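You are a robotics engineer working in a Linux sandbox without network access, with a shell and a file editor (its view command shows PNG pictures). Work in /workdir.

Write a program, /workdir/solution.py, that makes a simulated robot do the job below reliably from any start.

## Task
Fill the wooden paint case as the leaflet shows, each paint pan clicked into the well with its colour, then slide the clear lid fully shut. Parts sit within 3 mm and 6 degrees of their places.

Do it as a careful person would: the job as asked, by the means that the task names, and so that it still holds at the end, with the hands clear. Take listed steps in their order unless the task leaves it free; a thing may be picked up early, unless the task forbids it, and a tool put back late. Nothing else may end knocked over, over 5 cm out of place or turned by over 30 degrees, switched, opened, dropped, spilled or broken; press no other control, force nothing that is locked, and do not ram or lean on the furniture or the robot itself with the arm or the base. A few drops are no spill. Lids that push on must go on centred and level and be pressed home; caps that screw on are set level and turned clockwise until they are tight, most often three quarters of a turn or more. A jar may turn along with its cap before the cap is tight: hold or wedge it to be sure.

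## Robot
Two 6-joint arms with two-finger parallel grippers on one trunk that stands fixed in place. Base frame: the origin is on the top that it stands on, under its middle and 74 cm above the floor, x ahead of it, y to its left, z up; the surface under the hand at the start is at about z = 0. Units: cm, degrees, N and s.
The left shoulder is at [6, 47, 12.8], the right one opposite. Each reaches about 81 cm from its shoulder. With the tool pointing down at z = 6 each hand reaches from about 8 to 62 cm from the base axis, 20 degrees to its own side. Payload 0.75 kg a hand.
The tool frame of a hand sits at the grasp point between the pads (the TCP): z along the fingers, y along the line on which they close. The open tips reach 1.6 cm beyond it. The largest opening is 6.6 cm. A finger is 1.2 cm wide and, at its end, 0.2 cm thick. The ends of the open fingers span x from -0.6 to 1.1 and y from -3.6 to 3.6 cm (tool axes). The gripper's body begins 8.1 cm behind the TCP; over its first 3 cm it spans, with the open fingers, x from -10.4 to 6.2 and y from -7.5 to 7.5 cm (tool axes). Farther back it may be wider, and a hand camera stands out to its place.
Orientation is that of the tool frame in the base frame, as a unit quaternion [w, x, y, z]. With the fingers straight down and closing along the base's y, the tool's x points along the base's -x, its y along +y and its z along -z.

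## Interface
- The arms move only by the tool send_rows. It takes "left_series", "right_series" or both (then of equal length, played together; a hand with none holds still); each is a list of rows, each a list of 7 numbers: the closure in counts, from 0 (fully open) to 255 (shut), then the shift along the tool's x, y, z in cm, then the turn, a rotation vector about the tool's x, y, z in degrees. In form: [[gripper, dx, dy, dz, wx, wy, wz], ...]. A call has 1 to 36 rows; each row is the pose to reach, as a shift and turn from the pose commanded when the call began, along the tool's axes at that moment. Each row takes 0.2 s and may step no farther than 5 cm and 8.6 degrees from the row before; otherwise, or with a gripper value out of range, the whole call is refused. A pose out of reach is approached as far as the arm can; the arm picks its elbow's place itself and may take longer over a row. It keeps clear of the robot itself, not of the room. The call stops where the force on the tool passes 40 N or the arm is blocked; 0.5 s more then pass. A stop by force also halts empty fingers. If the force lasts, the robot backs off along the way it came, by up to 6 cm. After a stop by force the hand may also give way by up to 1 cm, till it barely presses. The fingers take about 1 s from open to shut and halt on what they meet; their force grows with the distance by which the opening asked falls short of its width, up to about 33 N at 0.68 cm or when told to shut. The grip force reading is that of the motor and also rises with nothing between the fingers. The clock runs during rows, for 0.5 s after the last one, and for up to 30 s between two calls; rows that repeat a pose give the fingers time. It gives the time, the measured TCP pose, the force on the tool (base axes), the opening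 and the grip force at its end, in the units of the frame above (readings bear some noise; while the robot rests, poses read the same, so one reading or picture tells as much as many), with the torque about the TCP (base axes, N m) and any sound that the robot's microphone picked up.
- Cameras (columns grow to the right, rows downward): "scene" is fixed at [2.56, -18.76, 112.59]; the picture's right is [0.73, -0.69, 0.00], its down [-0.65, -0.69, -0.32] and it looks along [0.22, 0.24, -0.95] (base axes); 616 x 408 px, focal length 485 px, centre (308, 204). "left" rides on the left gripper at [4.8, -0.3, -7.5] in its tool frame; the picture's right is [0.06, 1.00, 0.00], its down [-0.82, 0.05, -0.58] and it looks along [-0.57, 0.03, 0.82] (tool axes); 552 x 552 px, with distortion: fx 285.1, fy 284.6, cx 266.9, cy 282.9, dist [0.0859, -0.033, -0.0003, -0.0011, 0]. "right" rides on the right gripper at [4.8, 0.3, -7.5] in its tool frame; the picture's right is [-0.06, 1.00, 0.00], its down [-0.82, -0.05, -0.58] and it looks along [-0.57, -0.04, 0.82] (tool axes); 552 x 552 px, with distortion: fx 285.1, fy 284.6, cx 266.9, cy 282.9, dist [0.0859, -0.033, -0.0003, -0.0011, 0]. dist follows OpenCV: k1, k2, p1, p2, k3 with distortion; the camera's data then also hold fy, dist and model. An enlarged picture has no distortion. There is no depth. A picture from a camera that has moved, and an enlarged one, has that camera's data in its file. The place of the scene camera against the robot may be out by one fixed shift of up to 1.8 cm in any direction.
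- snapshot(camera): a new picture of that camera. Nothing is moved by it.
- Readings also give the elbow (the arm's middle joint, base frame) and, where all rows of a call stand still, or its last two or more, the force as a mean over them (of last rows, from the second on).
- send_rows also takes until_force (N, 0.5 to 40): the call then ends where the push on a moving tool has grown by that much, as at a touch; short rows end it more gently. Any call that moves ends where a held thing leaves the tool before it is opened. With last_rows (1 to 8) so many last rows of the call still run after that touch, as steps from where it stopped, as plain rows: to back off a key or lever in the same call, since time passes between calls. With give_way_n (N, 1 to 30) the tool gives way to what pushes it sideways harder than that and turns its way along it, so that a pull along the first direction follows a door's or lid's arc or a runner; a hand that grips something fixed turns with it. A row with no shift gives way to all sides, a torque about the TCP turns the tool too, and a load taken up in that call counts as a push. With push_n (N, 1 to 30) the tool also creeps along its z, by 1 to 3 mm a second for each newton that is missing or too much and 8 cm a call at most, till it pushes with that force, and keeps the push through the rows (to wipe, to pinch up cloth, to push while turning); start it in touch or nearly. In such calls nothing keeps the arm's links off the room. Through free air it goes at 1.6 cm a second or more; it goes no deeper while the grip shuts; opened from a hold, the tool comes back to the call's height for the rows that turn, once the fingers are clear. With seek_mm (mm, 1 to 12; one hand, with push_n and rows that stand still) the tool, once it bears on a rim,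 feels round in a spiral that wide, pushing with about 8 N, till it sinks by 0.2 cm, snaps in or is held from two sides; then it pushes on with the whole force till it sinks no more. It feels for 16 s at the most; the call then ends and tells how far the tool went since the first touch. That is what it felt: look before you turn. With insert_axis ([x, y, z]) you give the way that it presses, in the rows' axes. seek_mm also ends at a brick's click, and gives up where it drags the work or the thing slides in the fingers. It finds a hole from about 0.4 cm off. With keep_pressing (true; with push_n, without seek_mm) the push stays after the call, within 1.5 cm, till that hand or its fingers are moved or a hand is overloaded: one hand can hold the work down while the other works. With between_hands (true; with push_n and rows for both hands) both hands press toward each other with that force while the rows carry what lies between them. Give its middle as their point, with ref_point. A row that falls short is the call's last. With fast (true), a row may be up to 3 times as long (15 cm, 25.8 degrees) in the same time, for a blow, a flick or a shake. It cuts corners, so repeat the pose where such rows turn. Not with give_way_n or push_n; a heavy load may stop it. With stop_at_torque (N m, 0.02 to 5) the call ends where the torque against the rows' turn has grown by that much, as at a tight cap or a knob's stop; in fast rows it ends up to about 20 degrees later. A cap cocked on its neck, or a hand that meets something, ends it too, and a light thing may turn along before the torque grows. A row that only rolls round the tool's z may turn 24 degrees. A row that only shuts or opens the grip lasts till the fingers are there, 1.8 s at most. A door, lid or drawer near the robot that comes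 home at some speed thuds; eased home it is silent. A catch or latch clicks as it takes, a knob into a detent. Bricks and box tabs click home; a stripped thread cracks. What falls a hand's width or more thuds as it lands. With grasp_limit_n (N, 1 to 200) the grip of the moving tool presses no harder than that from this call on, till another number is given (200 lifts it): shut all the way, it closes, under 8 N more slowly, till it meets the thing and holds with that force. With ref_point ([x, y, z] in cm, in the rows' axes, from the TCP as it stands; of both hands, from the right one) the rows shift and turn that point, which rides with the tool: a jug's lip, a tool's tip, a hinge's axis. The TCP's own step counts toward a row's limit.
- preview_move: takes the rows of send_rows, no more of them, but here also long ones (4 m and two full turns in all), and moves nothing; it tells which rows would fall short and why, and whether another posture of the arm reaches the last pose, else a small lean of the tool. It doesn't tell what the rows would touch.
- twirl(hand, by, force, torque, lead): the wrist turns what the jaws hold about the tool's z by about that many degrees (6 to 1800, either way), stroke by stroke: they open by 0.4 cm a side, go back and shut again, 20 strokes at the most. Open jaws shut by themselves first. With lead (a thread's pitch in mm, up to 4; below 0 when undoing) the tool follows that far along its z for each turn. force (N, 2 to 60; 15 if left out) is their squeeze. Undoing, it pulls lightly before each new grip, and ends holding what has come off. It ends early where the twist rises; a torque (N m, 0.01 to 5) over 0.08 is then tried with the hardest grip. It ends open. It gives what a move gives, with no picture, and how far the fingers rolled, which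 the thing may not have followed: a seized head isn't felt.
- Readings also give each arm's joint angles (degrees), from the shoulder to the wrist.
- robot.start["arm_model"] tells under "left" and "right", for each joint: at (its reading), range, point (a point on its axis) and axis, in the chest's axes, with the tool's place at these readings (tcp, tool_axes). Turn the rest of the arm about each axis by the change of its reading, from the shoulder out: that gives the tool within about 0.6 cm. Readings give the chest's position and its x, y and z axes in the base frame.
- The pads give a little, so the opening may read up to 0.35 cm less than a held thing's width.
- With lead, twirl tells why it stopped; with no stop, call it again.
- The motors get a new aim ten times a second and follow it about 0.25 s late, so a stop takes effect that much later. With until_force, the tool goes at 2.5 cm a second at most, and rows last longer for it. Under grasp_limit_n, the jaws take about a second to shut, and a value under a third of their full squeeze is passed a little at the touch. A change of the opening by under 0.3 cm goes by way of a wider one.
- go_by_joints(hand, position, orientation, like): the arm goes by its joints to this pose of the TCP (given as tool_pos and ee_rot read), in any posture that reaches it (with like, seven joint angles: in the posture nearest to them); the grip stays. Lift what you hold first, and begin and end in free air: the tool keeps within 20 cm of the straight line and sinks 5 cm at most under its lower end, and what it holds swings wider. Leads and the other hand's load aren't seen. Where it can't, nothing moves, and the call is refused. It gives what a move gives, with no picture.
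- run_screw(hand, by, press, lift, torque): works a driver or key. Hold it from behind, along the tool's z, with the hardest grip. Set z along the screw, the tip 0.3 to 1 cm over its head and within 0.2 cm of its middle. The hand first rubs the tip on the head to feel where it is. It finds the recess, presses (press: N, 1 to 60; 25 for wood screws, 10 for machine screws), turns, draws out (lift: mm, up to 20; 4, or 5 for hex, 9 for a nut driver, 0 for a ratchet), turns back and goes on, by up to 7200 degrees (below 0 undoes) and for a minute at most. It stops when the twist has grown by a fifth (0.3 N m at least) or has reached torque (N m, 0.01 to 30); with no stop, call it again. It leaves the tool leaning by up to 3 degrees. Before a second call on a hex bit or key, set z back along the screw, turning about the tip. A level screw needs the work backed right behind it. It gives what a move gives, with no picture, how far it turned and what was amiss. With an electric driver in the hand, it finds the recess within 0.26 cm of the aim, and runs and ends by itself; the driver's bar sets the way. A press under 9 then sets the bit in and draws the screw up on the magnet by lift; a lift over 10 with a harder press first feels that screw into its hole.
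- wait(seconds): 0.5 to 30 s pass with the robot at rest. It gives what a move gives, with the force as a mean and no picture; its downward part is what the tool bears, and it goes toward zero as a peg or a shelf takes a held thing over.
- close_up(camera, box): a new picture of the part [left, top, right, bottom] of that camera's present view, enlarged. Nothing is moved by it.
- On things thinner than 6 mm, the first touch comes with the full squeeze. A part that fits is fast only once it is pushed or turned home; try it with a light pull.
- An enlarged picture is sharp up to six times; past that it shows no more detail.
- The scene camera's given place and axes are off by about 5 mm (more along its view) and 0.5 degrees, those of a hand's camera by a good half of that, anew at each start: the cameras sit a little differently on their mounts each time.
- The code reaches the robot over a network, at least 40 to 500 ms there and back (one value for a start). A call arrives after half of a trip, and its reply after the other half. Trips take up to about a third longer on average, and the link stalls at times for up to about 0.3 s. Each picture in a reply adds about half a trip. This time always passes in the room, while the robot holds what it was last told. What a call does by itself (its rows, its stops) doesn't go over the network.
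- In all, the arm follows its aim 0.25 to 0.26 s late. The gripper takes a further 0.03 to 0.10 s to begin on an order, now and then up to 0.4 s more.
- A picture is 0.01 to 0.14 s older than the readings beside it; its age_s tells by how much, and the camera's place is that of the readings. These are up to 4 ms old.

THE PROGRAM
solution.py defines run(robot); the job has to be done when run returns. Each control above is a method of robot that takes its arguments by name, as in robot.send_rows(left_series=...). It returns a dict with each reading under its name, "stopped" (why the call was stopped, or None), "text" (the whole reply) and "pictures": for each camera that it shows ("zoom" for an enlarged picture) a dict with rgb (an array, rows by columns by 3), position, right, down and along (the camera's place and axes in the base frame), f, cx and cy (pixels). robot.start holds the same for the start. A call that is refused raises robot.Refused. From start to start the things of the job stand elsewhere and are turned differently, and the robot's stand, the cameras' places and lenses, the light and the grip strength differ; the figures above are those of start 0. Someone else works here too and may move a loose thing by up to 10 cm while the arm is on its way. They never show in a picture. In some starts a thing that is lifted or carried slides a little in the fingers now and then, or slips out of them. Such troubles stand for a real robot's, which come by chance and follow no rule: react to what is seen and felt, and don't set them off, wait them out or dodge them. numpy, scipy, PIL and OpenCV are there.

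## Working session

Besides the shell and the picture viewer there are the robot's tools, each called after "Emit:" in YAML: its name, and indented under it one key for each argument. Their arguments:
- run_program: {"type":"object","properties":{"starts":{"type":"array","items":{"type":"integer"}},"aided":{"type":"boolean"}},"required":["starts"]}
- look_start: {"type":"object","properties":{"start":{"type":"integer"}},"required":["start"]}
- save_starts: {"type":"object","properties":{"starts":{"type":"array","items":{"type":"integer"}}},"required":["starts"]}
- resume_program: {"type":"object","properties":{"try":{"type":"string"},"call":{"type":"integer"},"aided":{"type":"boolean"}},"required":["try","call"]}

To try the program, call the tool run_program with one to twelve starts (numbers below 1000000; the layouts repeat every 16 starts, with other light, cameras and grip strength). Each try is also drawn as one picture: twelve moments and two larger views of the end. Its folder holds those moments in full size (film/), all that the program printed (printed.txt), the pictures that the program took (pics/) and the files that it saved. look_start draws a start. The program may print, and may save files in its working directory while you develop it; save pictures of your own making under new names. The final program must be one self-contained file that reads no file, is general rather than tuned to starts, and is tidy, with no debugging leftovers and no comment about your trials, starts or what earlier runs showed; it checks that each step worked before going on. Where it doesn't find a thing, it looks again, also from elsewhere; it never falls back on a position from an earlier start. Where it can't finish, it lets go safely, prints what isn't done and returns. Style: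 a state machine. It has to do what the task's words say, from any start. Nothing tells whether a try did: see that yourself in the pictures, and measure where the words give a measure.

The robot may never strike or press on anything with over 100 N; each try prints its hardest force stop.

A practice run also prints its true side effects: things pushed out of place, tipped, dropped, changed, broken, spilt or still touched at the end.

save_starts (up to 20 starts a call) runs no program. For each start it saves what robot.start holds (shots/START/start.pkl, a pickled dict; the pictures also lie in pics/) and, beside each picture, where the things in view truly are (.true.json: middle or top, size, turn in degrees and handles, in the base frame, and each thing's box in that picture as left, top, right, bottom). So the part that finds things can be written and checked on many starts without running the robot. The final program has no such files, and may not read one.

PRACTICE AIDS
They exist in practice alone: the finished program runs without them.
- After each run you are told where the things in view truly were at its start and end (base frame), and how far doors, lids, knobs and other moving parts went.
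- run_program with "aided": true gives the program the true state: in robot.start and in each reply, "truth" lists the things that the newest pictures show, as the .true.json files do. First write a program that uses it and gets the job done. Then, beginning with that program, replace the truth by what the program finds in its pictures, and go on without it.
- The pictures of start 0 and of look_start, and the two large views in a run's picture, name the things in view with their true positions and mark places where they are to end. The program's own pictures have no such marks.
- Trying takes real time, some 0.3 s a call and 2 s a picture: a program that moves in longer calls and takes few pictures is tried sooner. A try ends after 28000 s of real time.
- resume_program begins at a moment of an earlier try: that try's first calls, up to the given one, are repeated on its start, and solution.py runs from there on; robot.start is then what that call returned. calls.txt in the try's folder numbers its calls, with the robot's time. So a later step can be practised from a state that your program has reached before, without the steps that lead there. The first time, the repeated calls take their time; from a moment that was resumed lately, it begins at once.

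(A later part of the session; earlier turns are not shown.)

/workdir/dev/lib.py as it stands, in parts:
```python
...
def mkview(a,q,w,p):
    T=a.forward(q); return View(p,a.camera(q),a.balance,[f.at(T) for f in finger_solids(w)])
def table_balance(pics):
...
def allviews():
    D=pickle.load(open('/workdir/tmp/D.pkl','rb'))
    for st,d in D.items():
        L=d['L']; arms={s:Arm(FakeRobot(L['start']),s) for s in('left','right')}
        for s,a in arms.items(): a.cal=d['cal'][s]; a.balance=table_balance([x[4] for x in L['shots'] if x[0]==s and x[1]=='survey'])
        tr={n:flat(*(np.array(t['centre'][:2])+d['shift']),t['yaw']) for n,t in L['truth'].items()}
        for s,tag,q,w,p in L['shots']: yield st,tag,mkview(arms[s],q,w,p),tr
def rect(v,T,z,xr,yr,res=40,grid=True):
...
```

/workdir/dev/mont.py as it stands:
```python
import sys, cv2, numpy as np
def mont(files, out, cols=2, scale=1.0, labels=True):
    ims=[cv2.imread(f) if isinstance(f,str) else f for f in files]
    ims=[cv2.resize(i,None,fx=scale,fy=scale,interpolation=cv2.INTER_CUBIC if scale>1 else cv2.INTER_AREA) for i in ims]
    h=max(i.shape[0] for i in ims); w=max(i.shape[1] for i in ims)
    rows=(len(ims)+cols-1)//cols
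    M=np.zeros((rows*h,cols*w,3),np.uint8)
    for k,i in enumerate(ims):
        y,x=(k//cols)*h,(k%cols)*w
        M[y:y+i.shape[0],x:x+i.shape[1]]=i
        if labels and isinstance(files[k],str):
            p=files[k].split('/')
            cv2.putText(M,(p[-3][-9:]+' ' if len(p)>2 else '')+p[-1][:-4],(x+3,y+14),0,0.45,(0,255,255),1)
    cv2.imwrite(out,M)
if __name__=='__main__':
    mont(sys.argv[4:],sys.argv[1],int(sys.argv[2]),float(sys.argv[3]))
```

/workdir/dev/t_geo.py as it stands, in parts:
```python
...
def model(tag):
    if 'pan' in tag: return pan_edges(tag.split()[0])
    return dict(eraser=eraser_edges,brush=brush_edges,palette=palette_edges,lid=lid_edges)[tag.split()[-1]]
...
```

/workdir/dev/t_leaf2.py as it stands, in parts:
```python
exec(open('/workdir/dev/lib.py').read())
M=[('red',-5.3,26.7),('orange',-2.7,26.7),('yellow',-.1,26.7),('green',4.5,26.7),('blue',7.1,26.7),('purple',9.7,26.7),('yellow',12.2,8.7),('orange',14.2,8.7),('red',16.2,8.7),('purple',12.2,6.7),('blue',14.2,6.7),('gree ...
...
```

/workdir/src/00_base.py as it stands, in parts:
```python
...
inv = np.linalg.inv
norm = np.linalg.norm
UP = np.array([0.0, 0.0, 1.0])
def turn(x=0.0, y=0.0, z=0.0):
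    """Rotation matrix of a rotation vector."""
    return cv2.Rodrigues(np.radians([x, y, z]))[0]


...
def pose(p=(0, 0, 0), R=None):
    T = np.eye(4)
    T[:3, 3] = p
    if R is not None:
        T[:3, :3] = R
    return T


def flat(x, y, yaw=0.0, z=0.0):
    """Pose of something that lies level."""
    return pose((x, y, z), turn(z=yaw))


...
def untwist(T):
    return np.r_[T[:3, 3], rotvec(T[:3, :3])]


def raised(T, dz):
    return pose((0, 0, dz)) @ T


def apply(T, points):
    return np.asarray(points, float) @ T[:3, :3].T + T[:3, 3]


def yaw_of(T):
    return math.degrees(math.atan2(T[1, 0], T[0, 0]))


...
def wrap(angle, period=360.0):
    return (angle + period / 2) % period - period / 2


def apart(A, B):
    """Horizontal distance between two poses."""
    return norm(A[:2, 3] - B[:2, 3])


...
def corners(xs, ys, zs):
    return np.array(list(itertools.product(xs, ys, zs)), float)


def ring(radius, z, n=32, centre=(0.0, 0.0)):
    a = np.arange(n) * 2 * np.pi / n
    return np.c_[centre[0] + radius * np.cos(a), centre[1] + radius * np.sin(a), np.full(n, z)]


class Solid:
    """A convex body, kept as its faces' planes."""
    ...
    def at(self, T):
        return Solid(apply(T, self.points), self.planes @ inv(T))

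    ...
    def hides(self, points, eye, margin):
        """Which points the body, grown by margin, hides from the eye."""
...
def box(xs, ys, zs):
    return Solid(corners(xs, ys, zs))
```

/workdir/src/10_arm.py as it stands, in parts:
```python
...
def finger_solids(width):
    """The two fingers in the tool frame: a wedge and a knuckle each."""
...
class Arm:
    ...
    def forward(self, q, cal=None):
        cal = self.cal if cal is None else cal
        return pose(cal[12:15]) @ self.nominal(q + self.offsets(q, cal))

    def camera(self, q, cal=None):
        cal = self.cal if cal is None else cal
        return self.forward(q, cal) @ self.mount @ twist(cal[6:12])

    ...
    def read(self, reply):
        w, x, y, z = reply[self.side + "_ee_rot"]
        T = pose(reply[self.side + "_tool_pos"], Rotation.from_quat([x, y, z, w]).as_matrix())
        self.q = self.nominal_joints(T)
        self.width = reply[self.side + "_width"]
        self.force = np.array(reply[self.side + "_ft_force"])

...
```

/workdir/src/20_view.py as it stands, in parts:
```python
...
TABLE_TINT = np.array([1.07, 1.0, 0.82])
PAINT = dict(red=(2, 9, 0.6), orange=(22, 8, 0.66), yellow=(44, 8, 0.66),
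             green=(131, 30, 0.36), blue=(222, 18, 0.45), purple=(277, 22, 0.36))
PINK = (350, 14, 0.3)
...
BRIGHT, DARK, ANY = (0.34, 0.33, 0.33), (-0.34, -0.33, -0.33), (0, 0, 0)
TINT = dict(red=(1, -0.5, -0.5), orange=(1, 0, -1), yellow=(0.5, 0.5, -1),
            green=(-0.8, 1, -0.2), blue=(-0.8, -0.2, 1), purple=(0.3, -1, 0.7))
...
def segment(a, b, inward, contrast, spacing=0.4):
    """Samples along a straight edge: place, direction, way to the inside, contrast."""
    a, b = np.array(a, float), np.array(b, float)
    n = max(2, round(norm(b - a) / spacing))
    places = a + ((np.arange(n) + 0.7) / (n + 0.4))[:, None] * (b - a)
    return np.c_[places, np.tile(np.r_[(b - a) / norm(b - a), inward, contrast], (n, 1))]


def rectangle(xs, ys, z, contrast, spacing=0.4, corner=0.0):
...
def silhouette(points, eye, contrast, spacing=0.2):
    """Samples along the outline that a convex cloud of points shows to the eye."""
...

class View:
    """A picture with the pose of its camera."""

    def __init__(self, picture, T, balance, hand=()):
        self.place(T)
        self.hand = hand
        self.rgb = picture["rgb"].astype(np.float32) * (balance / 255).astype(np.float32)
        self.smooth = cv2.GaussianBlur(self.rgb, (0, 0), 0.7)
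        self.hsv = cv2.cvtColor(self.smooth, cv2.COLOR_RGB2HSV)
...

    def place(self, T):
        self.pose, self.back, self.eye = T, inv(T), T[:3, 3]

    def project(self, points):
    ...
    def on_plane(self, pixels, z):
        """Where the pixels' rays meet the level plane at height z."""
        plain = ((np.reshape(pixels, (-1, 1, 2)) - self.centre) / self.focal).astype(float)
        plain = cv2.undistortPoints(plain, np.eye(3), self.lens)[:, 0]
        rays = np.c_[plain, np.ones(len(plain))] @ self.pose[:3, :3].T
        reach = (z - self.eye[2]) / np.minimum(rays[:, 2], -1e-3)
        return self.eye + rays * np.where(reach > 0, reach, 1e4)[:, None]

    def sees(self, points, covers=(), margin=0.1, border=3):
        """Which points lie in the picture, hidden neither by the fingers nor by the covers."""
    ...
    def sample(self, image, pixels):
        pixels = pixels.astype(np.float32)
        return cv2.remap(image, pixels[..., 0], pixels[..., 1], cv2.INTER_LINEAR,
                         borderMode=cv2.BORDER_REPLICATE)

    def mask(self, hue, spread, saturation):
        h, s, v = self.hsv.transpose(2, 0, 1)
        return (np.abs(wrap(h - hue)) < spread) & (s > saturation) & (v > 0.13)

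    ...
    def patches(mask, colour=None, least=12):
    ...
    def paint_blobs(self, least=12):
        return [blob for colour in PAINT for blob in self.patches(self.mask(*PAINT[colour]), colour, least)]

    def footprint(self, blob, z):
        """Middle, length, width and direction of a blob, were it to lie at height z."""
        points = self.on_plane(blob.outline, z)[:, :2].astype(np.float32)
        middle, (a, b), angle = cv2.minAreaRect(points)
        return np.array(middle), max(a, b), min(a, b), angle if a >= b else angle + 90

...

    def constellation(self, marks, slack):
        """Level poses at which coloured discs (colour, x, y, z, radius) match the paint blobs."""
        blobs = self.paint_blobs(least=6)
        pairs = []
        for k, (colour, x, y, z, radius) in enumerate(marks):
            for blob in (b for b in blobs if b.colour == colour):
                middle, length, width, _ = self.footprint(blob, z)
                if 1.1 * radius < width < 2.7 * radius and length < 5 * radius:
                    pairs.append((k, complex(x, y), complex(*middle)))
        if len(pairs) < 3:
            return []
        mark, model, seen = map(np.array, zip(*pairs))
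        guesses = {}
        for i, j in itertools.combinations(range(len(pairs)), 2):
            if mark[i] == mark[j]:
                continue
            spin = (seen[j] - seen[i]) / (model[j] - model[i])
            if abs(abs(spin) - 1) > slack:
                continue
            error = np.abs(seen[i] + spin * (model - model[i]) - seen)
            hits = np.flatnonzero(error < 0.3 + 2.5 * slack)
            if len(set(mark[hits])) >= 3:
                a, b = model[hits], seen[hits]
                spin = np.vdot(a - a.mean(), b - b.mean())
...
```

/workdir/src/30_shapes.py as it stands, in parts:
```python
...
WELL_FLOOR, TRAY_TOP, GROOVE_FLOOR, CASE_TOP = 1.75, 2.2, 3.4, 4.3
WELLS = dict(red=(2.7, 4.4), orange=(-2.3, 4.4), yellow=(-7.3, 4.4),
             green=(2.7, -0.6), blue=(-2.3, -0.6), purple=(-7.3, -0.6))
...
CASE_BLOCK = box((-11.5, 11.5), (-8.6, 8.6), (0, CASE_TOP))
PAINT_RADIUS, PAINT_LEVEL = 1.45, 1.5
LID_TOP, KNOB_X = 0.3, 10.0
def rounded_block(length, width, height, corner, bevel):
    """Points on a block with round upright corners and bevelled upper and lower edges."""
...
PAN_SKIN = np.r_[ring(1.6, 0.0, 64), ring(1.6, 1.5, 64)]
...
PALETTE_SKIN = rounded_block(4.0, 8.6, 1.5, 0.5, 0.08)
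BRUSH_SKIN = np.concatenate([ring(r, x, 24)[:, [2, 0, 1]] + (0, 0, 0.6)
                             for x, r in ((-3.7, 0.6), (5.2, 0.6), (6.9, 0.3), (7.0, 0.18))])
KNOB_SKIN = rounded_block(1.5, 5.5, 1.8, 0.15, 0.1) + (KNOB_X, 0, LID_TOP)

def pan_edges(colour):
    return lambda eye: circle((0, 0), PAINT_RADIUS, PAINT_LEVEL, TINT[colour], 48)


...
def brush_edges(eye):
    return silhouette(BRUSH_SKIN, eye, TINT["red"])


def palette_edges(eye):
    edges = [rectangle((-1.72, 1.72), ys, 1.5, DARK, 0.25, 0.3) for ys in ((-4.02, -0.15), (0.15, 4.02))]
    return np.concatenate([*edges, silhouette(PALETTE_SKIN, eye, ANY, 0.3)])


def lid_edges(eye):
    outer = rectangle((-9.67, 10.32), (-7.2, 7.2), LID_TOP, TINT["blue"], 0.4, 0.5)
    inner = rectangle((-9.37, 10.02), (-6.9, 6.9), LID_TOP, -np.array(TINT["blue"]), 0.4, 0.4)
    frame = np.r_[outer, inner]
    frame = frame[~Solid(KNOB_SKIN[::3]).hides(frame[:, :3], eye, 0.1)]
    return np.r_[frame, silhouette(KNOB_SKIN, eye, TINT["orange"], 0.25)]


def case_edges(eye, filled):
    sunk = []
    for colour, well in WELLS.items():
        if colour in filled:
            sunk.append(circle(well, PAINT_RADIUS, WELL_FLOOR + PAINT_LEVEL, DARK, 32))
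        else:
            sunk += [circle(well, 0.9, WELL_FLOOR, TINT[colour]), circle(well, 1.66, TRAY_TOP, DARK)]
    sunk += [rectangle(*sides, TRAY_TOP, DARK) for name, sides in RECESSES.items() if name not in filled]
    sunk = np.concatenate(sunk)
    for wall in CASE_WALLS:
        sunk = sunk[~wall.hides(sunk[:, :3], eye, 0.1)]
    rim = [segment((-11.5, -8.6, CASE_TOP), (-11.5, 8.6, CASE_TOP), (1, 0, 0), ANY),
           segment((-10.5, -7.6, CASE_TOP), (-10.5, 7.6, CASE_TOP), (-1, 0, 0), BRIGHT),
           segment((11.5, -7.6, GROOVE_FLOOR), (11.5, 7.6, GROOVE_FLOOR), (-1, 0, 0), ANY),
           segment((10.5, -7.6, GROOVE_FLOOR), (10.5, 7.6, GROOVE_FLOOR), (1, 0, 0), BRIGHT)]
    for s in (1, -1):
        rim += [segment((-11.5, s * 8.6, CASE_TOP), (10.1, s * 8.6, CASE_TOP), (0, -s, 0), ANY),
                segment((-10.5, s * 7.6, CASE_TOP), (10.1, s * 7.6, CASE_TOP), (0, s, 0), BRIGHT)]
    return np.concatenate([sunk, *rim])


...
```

```bash
cd /workdir && python3 - <<'EOF'
s=open('src/20_view.py').read()
i=s.index('class View:'); j=s.index('    def place(self, T):')
s=s[:i]+'''def white_balance(rgb):
    """Gains that give the table, which fills most of the picture, its usual tint."""
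    pixels = rgb[:240:3, ::3].reshape(-1, 3).astype(float)
    light = pixels.max(axis=1)
    plain = pixels[(light > 90) & (light < 250) & (pixels.min(axis=1) > 0.6 * light)]
    return TABLE_TINT / np.median(plain / plain[:, 1:2], axis=0) if len(plain) > 500 else None


class View:
    """A picture of a hand camera, with the joints at which it was taken."""

    def __init__(self, arm, picture):
        self.arm, self.q, self.width = arm, arm.q.copy(), arm.width
        self.rgb = picture["rgb"].astype(np.float32) * (arm.balance / 255).astype(np.float32)
        self.smooth = cv2.GaussianBlur(self.rgb, (0, 0), 0.7)
        self.hsv = cv2.cvtColor(self.smooth, cv2.COLOR_RGB2HSV)
        self.focal = np.array([picture["f"], picture.get("fy", picture["f"])], float)
        self.centre = np.array([picture["cx"], picture["cy"]], float) - 0.5
        self.lens = np.array(picture.get("dist", np.zeros(5)), float)
        self.size = np.array(self.rgb.shape[1::-1])
        self.place()

'''+s[j:]
s=s.replace('''    def place(self, T):
        self.pose, self.back, self.eye = T, inv(T), T[:3, 3]
''','''    def place(self):
        """Put the camera and the fingers where the arm's present calibration has them."""
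        self.pose, self.tool = self.arm.camera(self.q), self.arm.forward(self.q)
        self.back, self.eye = inv(self.pose), self.pose[:3, 3]
        self.hand = [solid.at(self.tool) for solid in finger_solids(self.width)]
''')
i=s.index('    def constellation'); j=s.index('        if len(pairs) < 3:')
s=s[:i]+'''    def find_lines(self, lines, z, tint, period):
        """Level poses at which thin lines of a tint, at height z, match the picture."""
        scale, span = 4.0, min(1.3 * self.eye[2], 45.0)
        middle = self.eye[:2] + 0.3 * self.eye[2] * self.pose[:2, 2]
        axis = np.arange(-span, span, 1 / scale)
        grid = np.dstack([*np.meshgrid(middle[0] + axis, middle[1] + axis), np.full((len(axis),) * 2, z)])
        pixels = self.project(grid.reshape(-1, 3)).reshape(len(axis), len(axis), 2)
        logs = np.log(self.sample(self.smooth, pixels) + 0.03) @ np.float32(tint)
        ridges = cv2.morphologyEx(logs, cv2.MORPH_TOPHAT, np.ones((4, 4), np.uint8))
        ridges *= np.all((pixels > 0) & (pixels < self.size - 1), axis=2)
        ridges = cv2.GaussianBlur(np.clip(ridges / 0.12 - 0.2, 0, 1), (0, 0), 1.0)
        half = int(norm(lines[:, :2], axis=1).max() * scale) + 6
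        guesses = []
        for yaw in np.linspace(0, period, int(period * half / 160), endpoint=False):
            template = np.zeros((2 * half + 1,) * 2, np.float32)
            columns, rows = (apply(flat(0, 0, yaw), lines)[:, :2] * scale + half).round().astype(int).T
            template[rows, columns] = 1
            template = (template - cv2.GaussianBlur(template, (0, 0), 2.5)) / template.sum()
            _, best, _, (column, row) = cv2.minMaxLoc(cv2.filter2D(ridges, -1, template))
            guesses.append((best, flat(*grid[row, column, :2], yaw)))
        return sorted(guesses, key=lambda guess: -guess[0])

    def constellation(self, marks, slack):
        """Level poses at which coloured discs (colour, x, y, z, radius) match the paint blobs."""
        blobs = self.paint_blobs(least=5)
        pairs = []
        for k, (colour, x, y, z, radius) in enumerate(marks):
            for blob in (b for b in blobs if b.colour == colour):
                place = self.on_plane(blob.pixel, z)[0]
                size = math.sqrt(cv2.contourArea(blob.outline) / np.pi) + 0.5
                if 0.5 < size * apply(self.back, place)[2] / self.focal[0] / radius < 1.5:
                    pairs.append((k, complex(x, y), complex(*place[:2])))
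'''+s[j:]
s=s.replace('''            if mark[i] == mark[j]:
                continue''','''            if abs(model[j] - model[i]) < 1:
                continue''')
open('src/20_view.py','w').write(s)

s=open('src/30_shapes.py').read()
s=s.replace("PAINT_RADIUS, PAINT_LEVEL = 1.45, 1.5","PAINT_RADIUS, PAINT_LEVEL = 1.44, 1.5")
s=s.replace("((-3.7, 0.6), (5.2, 0.6), (6.9, 0.3), (7.0, 0.18))])","""((-3.7, 0.57), (5.2, 0.57), (6.9, 0.28), (7.0, 0.16))])
BRISTLE_SKIN = np.concatenate([ring(r, x, 12)[:, [2, 0, 1]] + (0, 0, 0.6)
                               for x, r in ((-7.0, 0.03), (-6.4, 0.33), (-5.8, 0.42), (-5.4, 0.38))])""")
s=s.replace("KNOB_SKIN = rounded_block(1.5, 5.5, 1.8, 0.15, 0.1) + (KNOB_X, 0, LID_TOP)","KNOB_SKIN = rounded_block(1.6, 5.6, 1.8, 0.15, 0.1) + (KNOB_X, 0, LID_TOP)\nKNOB = box((KNOB_X - 0.8, KNOB_X + 0.8), (-2.8, 2.8), (0, 2.1))")
s=s.replace("Solid(KNOB_SKIN[::3])","KNOB")
s=s.replace('''    return silhouette(BRUSH_SKIN, eye, TINT["red"])''','''    return np.r_[silhouette(BRUSH_SKIN, eye, TINT["red"]), silhouette(BRISTLE_SKIN, eye, ANY)]''')
s+='''

# grips: (x, y, direction in which the fingers close, width, height of the fingertips).
# period: the turn after which the part looks the same.  seat: its pose in the case.
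Part = namedtuple("Part", "edges solids grips period seat")
PARTS = {colour: Part(pan_edges(colour), [Solid(PAN_SKIN[::4])], [(0, 0, 90, 3.2, 0.62)], 15,
                      flat(*well, z=WELL_FLOOR)) for colour, well in WELLS.items()}
PARTS["palette"] = Part(palette_edges, [box((-2, 2), (-4.3, 4.3), (0, 1.5))], [(0, 0, 0, 4.0, 0.7)], 180,
                        flat(7.7, 1.9, z=WELL_FLOOR))
PARTS["eraser"] = Part(eraser_edges, [box((-2.1, 2.1), (-1, 1), (0, 1.5))], [(0, 0, 90, 2.0, 0.62)], 180,
                       flat(7.5, -4.9, z=WELL_FLOOR))
PARTS["brush"] = Part(brush_edges, [box((-7, 7), (-0.6, 0.6), (0, 1.2))], [(0, 0, 90, 1.2, 0.25)], 360,
                      flat(-2.8, -4.9, z=WELL_FLOOR))
PARTS["lid"] = Part(lid_edges, [box((-11, 11), (-8, 8), (0, LID_TOP)), KNOB], [(KNOB_X, 0, 0, 1.6, 0.55)], 360,
                    flat(0.5, 0, z=GROOVE_FLOOR))
PALETTE_LINES = np.r_[rectangle((-1.86, 1.86), (-4.16, 4.16), 0, ANY, 0.1),
                      segment((-1.7, 0, 0), (1.7, 0, 0), UP, ANY, 0.1)][:, :3]
LID_LINES = rectangle((-9.85, 9.85), (-7.05, 7.05), 0, ANY, 0.1)[:, :3]

LEAFLET = Solid(np.r_[corners((-21, 21), (-9.9, 9.7), (0,)), corners((-21, 21), (5.2, 6.0), (26.5,))])
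LEAFLET_MARKS = [(colour, x, y, z, 0.6) for colours, xs, y, z in (
    (PAINT, (-6.43, -3.83, -1.15, 3.57, 6.28, 8.97), 3.52, 23.32),
    (("yellow", "orange", "red"), (12.2, 14.16, 16.13), -5.5, 7.53),
    (("purple", "blue", "green"), (12.2, 14.16, 16.13), -6.48, 5.82)) for colour, x in zip(colours, xs)]
CARTON = box((-7.5, 7.5), (-10, 10), (0, 13))
CARDBOARD = (32, 12, 0.42)
'''
open('src/30_shapes.py','w').write(s)
EOF
cat > src/40_find.py <<'EOF'


# ---------------------------------------------------------------------------------------------
# Finding things in a picture
# ---------------------------------------------------------------------------------------------

LEVEL = [0.8, 0.8, 0.06, 0.2, 0.2, 6]


def guesses_for(view, name, floor):
    """Rough poses of a part, were it to stand at height floor."""
    if name == "palette":
        found = view.find_lines(PALETTE_LINES, floor + 1.5, BRIGHT, 180)[:4]
        return [raised(T, floor) for match, T in found if match > 0.1]
    if name == "lid":
        found = view.find_lines(LID_LINES, floor + LID_TOP, (-1, 0, 1), 180)[:2]
        return [raised(T, floor) @ flat(0, 0, flip) @ flat(-0.33, 0)
                for match, T in found if match > 0.06 for flip in (0, 180)]
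    colour, z, lengths, widths = dict(
        eraser=(PINK, 1.0, (3.4, 6.2), (1.5, 4.2)),
        brush=(PAINT["red"], 0.6, (7.5, 12.5), (0.6, 2.2))).get(
        name, (PAINT.get(name), PAINT_LEVEL, (2.2, 3.7), (1.7, 3.5)))
    guesses = []
    for blob in view.patches(view.mask(*colour), least=40):
        middle, length, width, yaw = view.footprint(blob, floor + z)
        if lengths[0] < length < lengths[1] and widths[0] < width < widths[1]:
            T = flat(*middle, yaw, floor)
            if name == "brush":
                guesses += [T @ flat(0, 0, flip) @ flat(-1.65, 0) for flip in (0, 180)]
            else:
                guesses += [T, T @ flat(0, 0, 90)] if name == "eraser" else [T]
    return guesses


def spot(view, name, covers, floor=0.0):
    """The best fit of a part that stands at height floor, or None."""
    edges, best = PARTS[name].edges, None
    for guess in guesses_for(view, name, floor):
        distance = norm(guess[:3, 3] - view.eye)
        if distance < 60 and view.sees(apply(guess, edges(apply(inv(guess), view.eye))[:, :3]), covers).mean() > 0.5:
            fit = view.fit(edges, guess, LEVEL, np.clip(200 / distance, 5, 14), covers)
            if fit.score > 0.68 and (best is None or fit.score * fit.count > best.score * best.count):
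                best = fit
    return best


def spot_leaflet(views):
    """Pose of the leaflet, from the coloured discs printed on it."""
    found = [guess for view in views for guess in view.constellation(LEAFLET_MARKS, 0.12)[:1]
             if guess[0] >= 5]
    if not found:
        return None
    most = max(hits for hits, _ in found)
    return flat(*np.median([(*T[:2, 3], yaw_of(T)) for hits, T in found if hits >= most - 2], axis=0))


def spot_carton(views, covers):
    """Pose of the stock carton: where its outline covers the most cardboard and the least else."""
    step, maps, seeds = 6, [], []
    for view in views:
        pixels = np.mgrid[:view.size[1]:step, :view.size[0]:step][::-1].reshape(2, -1).T
        places = view.on_plane(pixels, 0.0)
        usable = view.sees(places, covers, 1.0) & (norm(places - view.eye, axis=1) < 120)
        brown = view.mask(*CARDBOARD)[::step, ::step].astype(np.uint8)
        brown = cv2.morphologyEx(brown, cv2.MORPH_OPEN, np.ones((5, 5), np.uint8))
        maps.append(usable.reshape(brown.shape) * (2.0 * brown - 1))
        seeds += list(view.on_plane(pixels[maps[-1].ravel() > 0], 6.0)[::60, :2])

    def match(x):
        total, points = 0, apply(flat(*x), CARTON.points)
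        for view, votes in zip(views, maps):
            if apply(view.back, points)[:, 2].min() > 3:
                outline = cv2.convexHull((view.project(points) / step).round().astype(np.int32))
                total += (cv2.fillConvexPoly(np.zeros(votes.shape), outline, 1) * votes).sum()
        return total

    seeds = [(*seed, 0.0) for seed in seeds if abs(seed[0]) < 75 and abs(seed[1]) < 65]
    if not seeds:
        return None
    best = np.array(max(seeds, key=match))
    for stride in (4, 4, 2, 2, 1, 1, 0.5):
        best = max((best + d * stride for d in corners((-1, 0, 1), (-1, 0, 1), (-3, 0, 3))), key=match)
    return flat(*best) if match(best) > 200 else None
EOF
python3 - <<'EOF'
s=open('/workdir/dev/lib.py').read()
s=s.replace("    T=a.forward(q); return View(p,a.camera(q),a.balance,[f.at(T) for f in finger_solids(w)])","    a.q=q; a.width=w; return View(a,p)")
s+='''
LONG=dict(palette='mixing palette',brush='paint brush',eraser='eraser',lid='clear sliding lid',case='wooden paint case',leaflet='leaflet',carton='taped stock carton',**{c:c+' paint pan' for c in PAINT})
'''
open('/workdir/dev/lib.py','w').write(s)
EOF
cat > dev/t_find.py <<'EOF'
exec(open('/workdir/dev/lib.py').read())
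V={}
for st,tag,v,tr in allviews():
    if not V.get(st) or norm(V[st][-1][0].q-v.q)>.1: V.setdefault(st,[]).append((v,tag,tr))
for st,vs in V.items():
    tr=vs[0][2]; views=[v for v,tag,_ in vs if tag in('survey','case')]
    t0=time.time(); Lf=spot_leaflet(views); t1=time.time()
    print(st,'leaflet',untwist(inv(tr['leaflet'])@Lf),round(t1-t0,2))
    for v in views:
        g=v.constellation(LEAFLET_MARKS,.12)
        if g: print('     ',g[0][0],untwist(inv(tr['leaflet'])@g[0][1])[[0,1,5]],end='')
    cov=[LEAFLET.at(Lf),CASE_BLOCK.at(tr[LONG['case']])]; t1=time.time(); Ca=spot_carton(views,cov); print('\n carton',untwist(Ca),untwist(tr[LONG['carton']]),round(time.time()-t1,2))
    cov.append(CARTON.at(Ca))
    for n in PARTS:
        t0=time.time(); out=[]; bad=[]; miss=0
        for v,tag,_ in vs:
            f=spot(v,n,cov); T=tr[LONG[n]]; vis=v.sees(apply(T,PARTS[n].edges(apply(inv(T),v.eye))[:,:3]),cov).mean()
            if f:
                e=[apart(f.pose,T),abs(wrap(yaw_of(f.pose)-yaw_of(T),PARTS[n].period))*(n not in PAINT),f.score]
                (out if e[0]<.8 and e[1]<6 else bad).append(np.r_[e,vis,norm(f.pose[:3,3]-v.eye)])
            elif vis>.8 and norm(T[:3,3]-v.eye)<50: miss+=1
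        out=np.array(out); print('  ',n,len(out),'max',out.max(0)[:2] if len(out) else '','minscore',out[:,2].min().round(2) if len(out) else '','miss',miss,'BAD' if bad else '',*bad,round((time.time()-t0)/len(vs),3))
EOF
python3 dev/t_find.py
```

```text
4 leaflet [-0.03  0.12  0.    0.    0.   -0.59] 0.61
      5 [-0.03 -0.09  0.  ]      5 [-0.1  -0.22  0.36]      5 [-0.1  -0.26  0.31]      4 [ 0.03 -0.06 -0.31]      3 [-0.75  0.57  0.56]      9 [-0.01  0.11 -0.58]      9 [-0.06  0.14 -0.59]      5 [ 0.13  0.14 -0.91]Traceback (most recent call last):
  File "/workdir/dev/t_find.py", line 12, in <module>
    cov=[LEAFLET.at(Lf),CASE_BLOCK.at(tr[LONG['case']])]; t1=time.time(); Ca=spot_carton(views,cov); print('\n carton',untwist(Ca),untwist(tr[LONG['carton']]),round(time.time()-t1,2))
                                                                             ~~~~~~~~~~~^^^^^^^^^^^
  File "<string>", line 830, in spot_carton
  File "<string>", line 500, in on_plane
cv2.error: OpenCV(4.12.0) /io/opencv/modules/calib3d/src/undistort.dispatch.cpp:347: error: (-215:Assertion failed) CV_IS_MAT(_src) && CV_IS_MAT(_dst) && (_src->rows == 1 || _src->cols == 1) && (_dst->rows == 1 || _dst->cols == 1) && _src->cols + _src->rows - 1 == _dst->rows + _dst->cols - 1 && (CV_MAT_TYPE(_src->type) == CV_32FC2 || CV_MAT_TYPE(_src->type) == CV_64FC2) && (CV_MAT_TYPE(_dst->type) == CV_32FC2 || CV_MAT_TYPE(_dst->type) == CV_64FC2) in function 'cvUndistortPointsInternal'
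```

```bash
cd /workdir && python3 - <<'EOF'
s=open('src/40_find.py').read()
s=s.replace("seeds += list(view.on_plane(pixels[maps[-1].ravel() > 0], 6.0)[::60, :2])","seeds += list(view.on_plane(pixels, 6.0)[maps[-1].ravel() > 0][::60, :2])")
open('src/40_find.py','w').write(s)
EOF
python3 dev/t_find.py
```

```text
4 leaflet [-0.03  0.12  0.    0.    0.   -0.59] 0.49
      5 [-0.03 -0.09  0.  ]      5 [-0.1  -0.22  0.36]      5 [-0.1  -0.26  0.31]      4 [ 0.03 -0.06 -0.31]      3 [-0.75  0.57  0.56]      9 [-0.01  0.11 -0.58]      9 [-0.06  0.14 -0.59]      5 [ 0.13  0.14 -0.91]
 carton [ 64.96 -45.45   0.     0.     0.     1.5 ] [ 63.95 -45.05   0.     0.     0.   -88.  ] 0.5
   red 14 max [0.16 0.  ] minscore 1.0 miss 0  0.006
   orange 7 max [0.33 0.  ] minscore 0.96 miss 0  0.005
   yellow 8 max [0.2 0. ] minscore 1.0 miss 0  0.005
   green 18 max [0.22 0.  ] minscore 0.89 miss 0  0.006
   blue 13 max [0.24 0.  ] minscore 1.0 miss 1  0.006
   purple 13 max [0.08 0.  ] minscore 1.0 miss 0  0.005
   palette 1 max [0.07 0.06] minscore 0.97 miss 1  0.102
   eraser 9 max [0.29 2.04] minscore 0.82 miss 1  0.008
   brush 14 max [0.53 1.87] minscore 0.69 miss 1 BAD [  2.12 179.53   0.86   0.73  37.24] [  1.29 179.64   0.95   0.59  25.4 ] 0.012
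   lid 4 max [0.54 0.48] minscore 0.89 miss 0  0.186
9 leaflet [ 0.03 -0.04  0.    0.    0.   -0.04] 0.51
      6 [-0.22 -0.11  0.45]      6 [-0.19 -0.25  0.55]      5 [-0.17 -0.21  1.76]      5 [-0.05 -0.01  0.15]      3 [-0.07 -0.06 -0.08]      3 [  2.29 -33.3  147.32]      9 [ 0.06 -0.06 -0.08]      8 [ 0.01 -0.02 -0.  ]      4 [ 0.32  0.87 -4.08]      5 [-0.12  0.01  0.21]
 carton [ 63.44 -45.3    0.     0.     0.     0.  ] [ 62.61 -44.96   0.     0.     0.   -88.  ] 0.49
   red 13 max [0.17 0.  ] minscore 1.0 miss 0  0.005
   orange 16 max [0.31 0.  ] minscore 0.88 miss 1  0.006
   yellow 12 max [0.24 0.  ] minscore 0.96 miss 0  0.005
   green 9 max [0.38 0.  ] minscore 0.84 miss 1  0.005
   blue 11 max [0.22 0.  ] minscore 1.0 miss 0  0.005
   purple 8 max [0.28 0.  ] minscore 1.0 miss 0  0.005
   palette 1 max [0.71 0.83] minscore 0.71 miss 8  0.109
   eraser 6 max [0.48 2.86] minscore 0.81 miss 0  0.005
   brush 3 max [0.19 0.17] minscore 0.89 miss 2  0.006
   lid 3 max [0.24 0.87] minscore 0.89 miss 1  0.178
10 leaflet [-0.2   0.21  0.    0.    0.    0.3 ] 0.5
      4 [ 0.16 -0.03  0.04]      4 [ 0.28 -0.01  0.03]      4 [ 0.1  -0.22  0.27]      3 [ 0.05 -0.26  1.07]      3 [ 0.11 -0.05  0.42]      7 [-0.28  0.21  0.3 ]      6 [-0.2   0.22  0.56]      5 [0.19 0.18 0.19]
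 carton [ 64.9  -45.99   0.     0.     0.     1.5 ] [ 64.3  -45.03   0.     0.     0.   -88.  ] 0.5
   red 17 max [0.28 0.  ] minscore 0.98 miss 0  0.006
   orange 4 max [0.22 0.  ] minscore 1.0 miss 0  0.004
   yellow 7 max [0.38 0.  ] minscore 1.0 miss 0  0.004
   green 13 max [0.16 0.  ] minscore 0.69 miss 0  0.005
   blue 10 max [0.19 0.  ] minscore 1.0 miss 0  0.005
   purple 5 max [0.2 0. ] minscore 1.0 miss 0  0.004
   palette 0 max  minscore  miss 4  0.101
   eraser 6 max [0.22 3.88] minscore 0.74 miss 0  0.006
   brush 6 max [0.36 0.6 ] minscore 0.7 miss 0  0.007
   lid 6 max [0.33 0.31] minscore 0.93 miss 0  0.187
```

```bash
cd /workdir && cat > dev/t_pal.py <<'EOF'
exec(open('/workdir/dev/lib.py').read())
ims=[];last=None
for st,tag,v,tr in allviews():
    if last is not None and norm(last-v.q)<.1: continue
    last=v.q; T=tr[LONG['palette']]; vis=v.sees(apply(T,palette_edges(apply(inv(T),v.eye))[:,:3])).mean()
    if vis<.6: continue
    g=v.find_lines(PALETTE_LINES,1.5,BRIGHT,180); f=v.fit(palette_edges,T,LEVEL,4)
    print(st,tag,round(vis,2),round(norm(T[:3,3]-v.eye)),'true fit',round(f.score,2),[(round(m,2),round(apart(G,T),1),round(wrap(yaw_of(G)-yaw_of(T),180))) for m,G in g[:5]])
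    ims.append(rect(v,T,1.5,(-6,6),(-6,6),20,False))
mont(ims,'/workdir/tmp/a.png',8,1)
EOF
python3 dev/t_pal.py
```

```text
4 survey 1.0 53 true fit 0.7 [(0.2, np.float64(1.4), 5), (0.2, np.float64(1.4), -1), (0.18, np.float64(40.3), 32), (0.17, np.float64(39.3), -55), (0.17, np.float64(1.4), -8)]
4 survey 0.66 38 true fit 0.59 [(0.21, np.float64(62.0), -88), (0.17, np.float64(63.4), 85), (0.17, np.float64(1.1), -1), (0.16, np.float64(48.7), -15), (0.15, np.float64(1.3), 5)]
4 case 0.67 45 true fit 0.65 [(0.16, np.float64(40.9), 32), (0.16, np.float64(30.0), -55), (0.14, np.float64(43.6), -61), (0.13, np.float64(46.1), 72), (0.13, np.float64(2.6), 5)]
4 mixing palette 1.0 17 true fit 0.97 [(0.15, np.float64(0.1), -1), (0.12, np.float64(9.8), -35), (0.11, np.float64(0.3), 5), (0.11, np.float64(0.3), -8), (0.11, np.float64(9.8), -41)]
4 mixing palette 1.0 17 true fit 0.87 [(0.21, np.float64(1.0), -1), (0.16, np.float64(1.0), 5), (0.15, np.float64(1.2), -8), (0.12, np.float64(1.2), -15), (0.11, np.float64(1.3), 12)]
9 survey 1.0 38 true fit 0.9 [(0.2, np.float64(1.1), 4), (0.18, np.float64(30.1), -83), (0.18, np.float64(1.1), -3), (0.16, np.float64(31.7), 10), (0.16, np.float64(44.7), -90)]
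9 survey 1.0 44 true fit 0.88 [(0.25, np.float64(1.4), 4), (0.24, np.float64(1.4), -3), (0.16, np.float64(1.5), 10), (0.15, np.float64(25.8), -90), (0.14, np.float64(57.1), -30)]
9 case 1.0 31 true fit 0.84 [(0.22, np.float64(1.2), 4), (0.21, np.float64(1.2), -3), (0.15, np.float64(0.9), 10), (0.15, np.float64(47.9), 57), (0.14, np.float64(47.1), -36)]
9 case 0.72 28 true fit 0.86 [(0.17, np.float64(1.6), 4), (0.15, np.float64(1.6), -3), (0.14, np.float64(21.0), -50), (0.13, np.float64(12.4), -23), (0.13, np.float64(28.2), 84)]
9 case 1.0 33 true fit 0.91 [(0.19, np.float64(1.4), 4), (0.17, np.float64(1.7), 10), (0.17, np.float64(1.5), -3), (0.13, np.float64(15.0), 84), (0.13, np.float64(24.5), -83)]
9 case 0.78 27 true fit 0.73 [(0.21, np.float64(1.4), -3), (0.2, np.float64(1.4), 4), (0.13, np.float64(43.2), -10), (0.13, np.float64(5.5), 10), (0.12, np.float64(43.5), -30)]
9 survey 1.0 40 true fit 0.97 [(0.21, np.float64(0.7), 4), (0.2, np.float64(0.7), -3), (0.13, np.float64(23.3), -76), (0.13, np.float64(20.3), -83), (0.13, np.float64(15.7), -90)]
9 survey 0.61 47 true fit 0.81 [(0.21, np.float64(1.0), 4), (0.2, np.float64(1.0), -3), (0.18, np.float64(26.1), 84), (0.16, np.float64(28.8), 77), (0.15, np.float64(1.1), 10)]
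9 case 0.86 32 true fit 0.85 [(0.25, np.float64(1.1), -3), (0.24, np.float64(1.1), 4), (0.17, np.float64(1.1), 10), (0.16, np.float64(21.7), -90), (0.14, np.float64(1.1), -10)]
9 mixing palette 0.98 18 true fit 0.92 [(0.19, np.float64(1.2), 4), (0.18, np.float64(1.4), -3), (0.12, np.float64(1.4), 10), (0.12, np.float64(13.4), -16), (0.11, np.float64(1.6), -10)]
9 mixing palette 0.98 17 true fit 1.0 [(0.16, np.float64(19.1), 4), (0.15, np.float64(14.8), -3), (0.14, np.float64(17.0), -90), (0.13, np.float64(22.1), 10), (0.12, np.float64(17.0), 84)]
9 paint brush 1.0 26 true fit 0.74 [(0.25, np.float64(1.4), -3), (0.23, np.float64(1.4), 4), (0.16, np.float64(1.9), -90), (0.16, np.float64(1.5), -10), (0.14, np.float64(4.3), 10)]
10 survey 1.0 41 true fit 0.94 [(0.28, np.float64(1.0), 0), (0.21, np.float64(1.0), -6), (0.2, np.float64(1.0), 7), (0.16, np.float64(33.9), -53), (0.15, np.float64(39.5), 40)]
10 case 0.95 34 true fit 0.61 [(0.16, np.float64(2.3), 0), (0.15, np.float64(2.3), 7), (0.15, np.float64(17.7), -53), (0.14, np.float64(19.7), -60), (0.14, np.float64(14.4), 20)]
10 survey 1.0 38 true fit 0.92 [(0.15, np.float64(32.8), -46), (0.15, np.float64(36.5), -53), (0.15, np.float64(26.2), 34), (0.14, np.float64(0.8), 0), (0.13, np.float64(26.2), 40)]
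10 case 1.0 35 true fit 0.67 [(0.18, np.float64(2.4), 0), (0.17, np.float64(2.4), 7), (0.15, np.float64(27.4), 34), (0.14, np.float64(2.6), -6), (0.14, np.float64(17.6), -53)]
```

View /workdir/tmp/a.png

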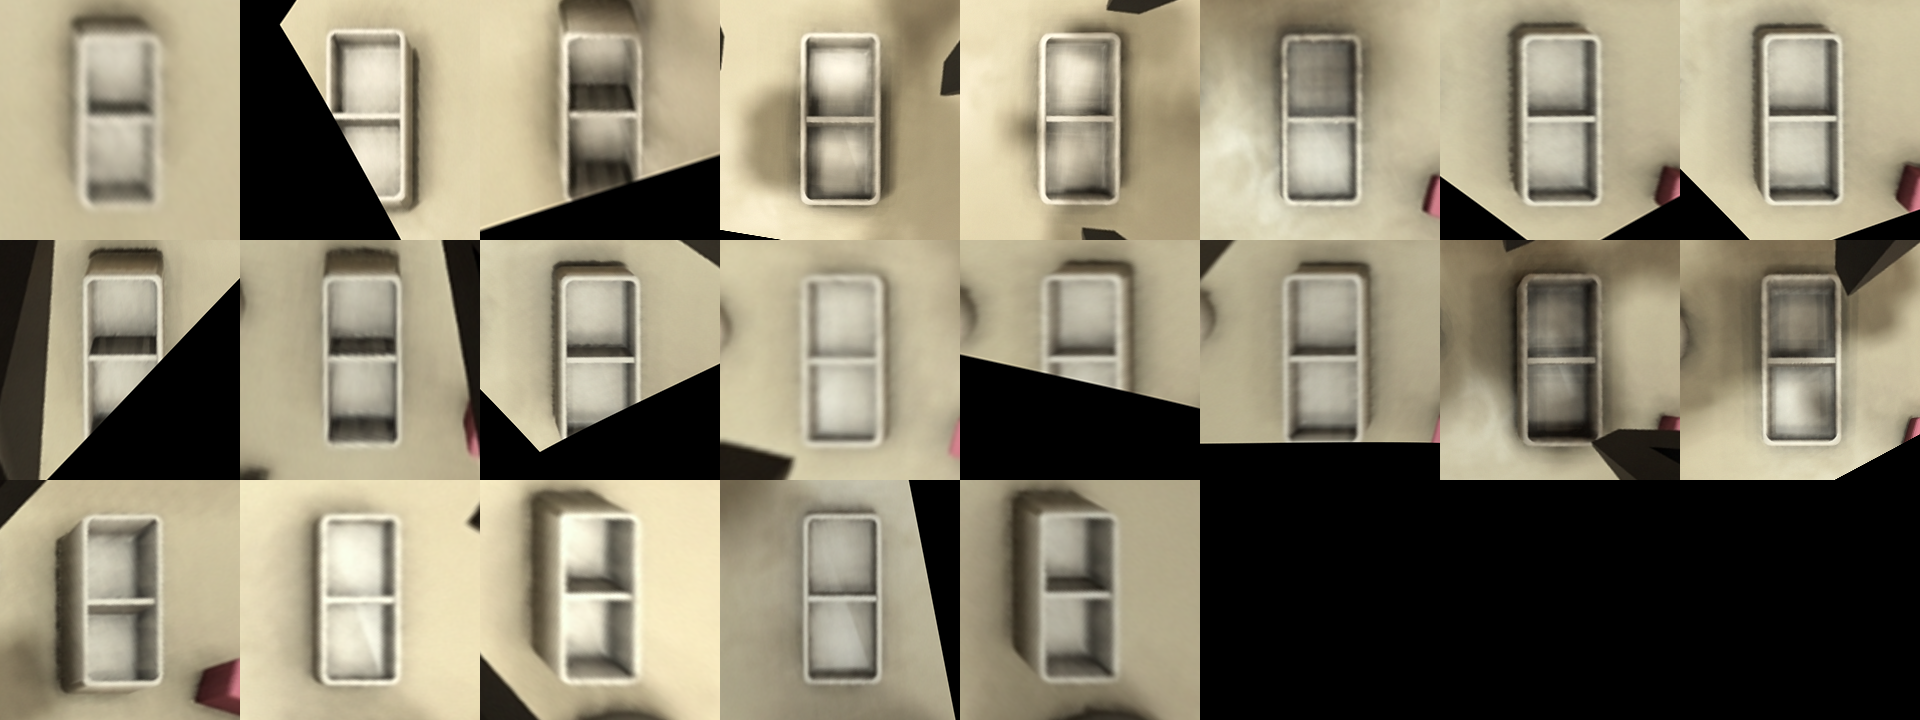

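```bash
cd /workdir && python3 - <<'EOF'
s=open('src/20_view.py').read()
i=s.index('    def find_lines'); j=s.index('    def constellation')
s=s[:i]+'''    def find_outline(self, edges, floor, covers):
        """Level poses, up to half a turn, at which a flat edge model matches the picture."""
        scale, span, tint = 5.0, min(1.2 * self.eye[2], 40.0), edges[0, 9:]
        middle = self.eye[:2] + 0.3 * self.eye[2] * self.pose[:2, 2]
        axis = np.arange(-span, span, 1 / scale)
        grid = np.dstack([*np.meshgrid(middle[0] + axis, middle[1] + axis),
                          np.full((len(axis),) * 2, floor + edges[0, 2])])
        coarse = grid[::4, ::4]
        seen = self.sees(coarse.reshape(-1, 3), covers).reshape(coarse.shape[:2]).astype(np.float32)
        pixels = self.project(grid.reshape(-1, 3)).reshape(*grid.shape[:2], 2)
        shade = np.log(self.sample(self.smooth, pixels) + 0.03) @ tint.astype(np.float32)
        slopes = np.array(np.gradient(shade)[::-1])
        slopes *= cv2.resize(seen, shade.shape) / (norm(slopes, axis=0) + 0.03)
        half = int(norm(edges[:, :2], axis=1).max() * scale) + 3
        guesses = []
        for yaw in np.linspace(0, 180, int(half * 1.5), endpoint=False):
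            R = turn(z=yaw)
            columns, rows = (edges[:, :3] @ R[:2].T * scale + half).round().astype(int).T
            match = 0
            for slope, inward in zip(slopes, R[:2] @ edges[:, 6:9].T * np.sign(edges[:, 9:] @ tint)):
                template = np.zeros((2 * half + 1,) * 2, np.float32)
                np.add.at(template, (rows, columns), inward / len(edges))
                match = match + cv2.filter2D(slope, -1, template, borderType=cv2.BORDER_CONSTANT)
            _, best, _, (column, row) = cv2.minMaxLoc(match)
            guesses.append((best, flat(*grid[row, column, :2], yaw, floor)))
        return sorted(guesses, key=lambda guess: -guess[0])

'''+s[j:]
open('src/20_view.py','w').write(s)
s=open('src/30_shapes.py').read()
i=s.index('def palette_edges'); j=s.index('def case_edges')
s=s[:i]+'''PALETTE_RIM = np.concatenate([rectangle((-1.72, 1.72), ys, 1.5, DARK, 0.2, 0.3)
                              for ys in ((-4.02, -0.15), (0.15, 4.02))])
LID_FRAME = np.r_[rectangle((-9.68, 10.32), (-7.2, 7.2), LID_TOP, TINT["blue"], 0.3, 0.5),
                  rectangle((-9.36, 10.02), (-6.9, 6.9), LID_TOP, -np.array(TINT["blue"]), 0.3, 0.4)]


def palette_edges(eye):
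    return np.r_[PALETTE_RIM, silhouette(PALETTE_SKIN, eye, ANY, 0.3)]


def lid_edges(eye):
    frame = LID_FRAME[~KNOB.hides(LID_FRAME[:, :3], eye, 0.1)]
    return np.r_[frame, silhouette(KNOB_SKIN, eye, TINT["orange"], 0.2)]


'''+s[j:]
i=s.index('PALETTE_LINES'); j=s.index('LEAFLET = ')
s=s[:i]+'\n'+s[j:]
open('src/30_shapes.py','w').write(s)
s=open('src/40_find.py').read()
i=s.index('    if name == "palette"'); j=s.index('    colour, z, lengths')
s=s[:i]+'''    if name == "palette":
        return [T for match, T in view.find_outline(PALETTE_RIM, floor, covers)[:3] if match > 0.3]
    if name == "lid":
        found = [T for match, T in view.find_outline(LID_FRAME, floor, covers)[:2] if match > 0.2]
        return found + [T @ flat(0.65, 0, 180) for T in found]
'''+s[j:]
s=s.replace("def guesses_for(view, name, floor)","def guesses_for(view, name, floor, covers)").replace("in guesses_for(view, name, floor)","in guesses_for(view, name, floor, covers)")
open('src/40_find.py','w').write(s)
EOF
cat > dev/t_pal.py <<'EOF'
exec(open('/workdir/dev/lib.py').read())
for n,E in (('palette',PALETTE_RIM),('lid',LID_FRAME)):
  last=None; fp=[]; t0=time.time(); k=0
  for st,tag,v,tr in allviews():
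    if last is not None and norm(last-v.q)<.1: continue
    cov=[LEAFLET.at(tr['leaflet']),CASE_BLOCK.at(tr[LONG['case']])]
    last=v.q; T=tr[LONG[n]]; vis=v.sees(apply(T,E[:,:3]),cov).mean()
    g=v.find_outline(E,0,cov); k+=1; fp+=[m for m,G in g if apart(G,T)>6][:1]
    if vis>.5: print(n,st,tag,round(vis,2),round(norm(T[:3,3]-v.eye)),[(round(m,2),round(float(apart(G,T)),1),round(wrap(yaw_of(G)-yaw_of(T),180))) for m,G in g[:3]])
  print('false',np.percentile(fp,[50,90,100]),(time.time()-t0)/k)
EOF
python3 dev/t_pal.py
```

```text
palette 4 survey 1.0 53 [(0.56, 34.0, 27), (0.56, 34.0, 32), (0.49, 0.3, 2)]
palette 4 survey 0.7 38 [(0.49, 48.4, 32), (0.45, 46.6, 37), (0.45, 48.2, 27)]
palette 4 case 0.69 45 [(0.32, 8.4, -38), (0.32, 8.5, -33), (0.31, 8.7, -28)]
palette 4 mixing palette 1.0 17 [(0.69, 0.1, 2), (0.53, 0.1, -3), (0.4, 2.1, -13)]
palette 4 mixing palette 1.0 17 [(0.79, 0.1, 2), (0.63, 0.1, -3), (0.41, 4.0, 7)]
palette 9 survey 1.0 38 [(0.62, 0.1, 2), (0.55, 20.0, -83), (0.54, 21.8, -88)]
palette 9 survey 1.0 44 [(0.59, 0.2, 2), (0.47, 0.2, -3), (0.4, 30.8, -13)]
palette 9 case 1.0 31 [(0.66, 0.2, 2), (0.52, 0.2, -3), (0.34, 6.4, -83)]
palette 9 case 0.75 28 [(0.46, 4.2, -3), (0.45, 4.2, 2), (0.38, 4.1, 7)]
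palette 9 case 1.0 33 [(0.6, 0.1, 2), (0.54, 0.1, -3), (0.44, 4.1, 7)]
palette 9 case 0.81 27 [(0.42, 4.1, 2), (0.39, 4.1, -3), (0.36, 4.1, 7)]
palette 9 survey 1.0 40 [(0.57, 20.8, -78), (0.56, 0.1, 2), (0.56, 20.9, -83)]
palette 9 survey 0.64 47 [(0.46, 4.1, 2), (0.44, 4.2, -3), (0.36, 4.2, -8)]
palette 9 case 0.88 32 [(0.54, 0.2, 2), (0.46, 4.2, -3), (0.39, 4.1, 7)]
palette 9 case 0.51 32 [(0.4, 14.7, -78), (0.39, 13.9, -83), (0.39, 13.9, -88)]
palette 9 mixing palette 0.99 18 [(0.72, 0.0, 2), (0.62, 0.0, -3), (0.53, 0.4, 7)]
palette 9 mixing palette 1.0 17 [(0.73, 0.1, 2), (0.64, 0.1, -3), (0.41, 2.7, 87)]
palette 9 paint brush 1.0 26 [(0.58, 0.1, 2), (0.51, 0.1, -3), (0.43, 0.6, 7)]
palette 9 red paint pan 0.56 18 [(0.34, 28.6, -83), (0.34, 10.5, -73), (0.34, 7.7, 12)]
palette 10 survey 1.0 41 [(0.57, 0.1, 2), (0.57, 13.5, -53), (0.55, 13.4, -58)]
palette 10 case 1.0 34 [(0.27, 4.6, -13), (0.26, 3.0, -3), (0.26, 3.0, -8)]
palette 10 survey 1.0 38 [(0.58, 14.4, -53), (0.56, 0.2, 2), (0.55, 14.5, -48)]
palette 10 case 1.0 35 [(0.33, 4.6, -13), (0.31, 4.4, -8), (0.3, 4.2, -3)]
false [0.36 0.47 0.58] 0.2695965111255646
lid 4 survey 1.0 64 [(0.15, 6.4, 0), (0.13, 7.3, 2), (0.12, 7.7, -2)]
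lid 4 case 0.6 62 [(0.06, 45.4, -23), (0.05, 48.3, 69), (0.05, 32.3, 84)]
lid 4 survey 0.82 38 [(0.53, 0.5, 0), (0.42, 0.5, 2), (0.3, 3.6, 90)]
lid 4 survey 0.51 38 [(0.34, 0.1, 0), (0.29, 0.2, 2), (0.27, 4.1, 90)]
lid 4 mixing palette 0.84 31 [(0.25, 0.8, 0), (0.19, 17.0, 90), (0.18, 0.8, 2)]
lid 4 clear sliding lid 0.81 20 [(0.58, 0.1, 0), (0.31, 0.1, 2), (0.29, 3.6, 90)]
lid 4 yellow paint pan 0.72 68 [(0.05, 60.9, -67), (0.05, 60.7, -69), (0.05, 58.5, -82)]
lid 9 survey 1.0 58 [(0.24, 0.3, 1), (0.2, 0.5, 2), (0.15, 4.3, -89)]
lid 9 survey 0.8 37 [(0.55, 0.2, 1), (0.35, 0.2, 2), (0.32, 0.2, -1)]
lid 9 case 0.75 46 [(0.06, 46.2, -88), (0.06, 44.9, 2), (0.05, 45.1, 1)]
lid 9 mixing palette 0.89 48 [(0.09, 45.4, -84), (0.08, 43.8, 4), (0.08, 43.8, 2)]
lid 9 clear sliding lid 0.75 19 [(0.51, 0.3, 1), (0.36, 0.3, 2), (0.23, 1.0, -1)]
lid 9 clear sliding lid 0.73 19 [(0.53, 0.1, 1), (0.37, 0.1, 2), (0.26, 0.1, -1)]
lid 10 survey 1.0 55 [(0.37, 0.8, 0), (0.28, 0.8, -2), (0.26, 4.0, 90)]
lid 10 survey 0.52 62 [(0.1, 8.3, 0), (0.1, 18.0, 90), (0.09, 6.4, -2)]
lid 10 case 0.77 47 [(0.26, 4.0, 90), (0.18, 4.0, 88), (0.17, 4.0, -88)]
lid 10 case 0.54 36 [(0.16, 16.4, 90), (0.16, 18.8, 0), (0.12, 18.9, -2)]
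lid 10 case 0.7 42 [(0.16, 16.5, 90), (0.16, 18.9, 0), (0.12, 19.0, -2)]
lid 10 survey 0.56 43 [(0.36, 0.5, 0), (0.22, 4.2, 90), (0.2, 0.7, -2)]
lid 10 survey 0.56 38 [(0.41, 0.6, 0), (0.33, 0.7, -2), (0.32, 3.5, 90)]
lid 10 survey 0.63 38 [(0.44, 0.8, 0), (0.32, 3.4, 90), (0.28, 0.6, -2)]
lid 10 case 0.92 40 [(0.35, 0.9, 0), (0.29, 3.9, 90), (0.27, 0.8, -2)]
lid 10 eraser 0.63 29 [(0.21, 0.7, 0), (0.18, 16.9, 90), (0.17, 0.7, -2)]
lid 10 clear sliding lid 0.76 19 [(0.51, 0.5, 0), (0.33, 0.3, -2), (0.25, 0.5, 2)]
lid 10 clear sliding lid 0.56 17 [(0.4, 0.6, 0), (0.24, 3.9, 90), (0.23, 0.8, -2)]
false [0.07 0.13 0.19] 0.6209879974524181
```

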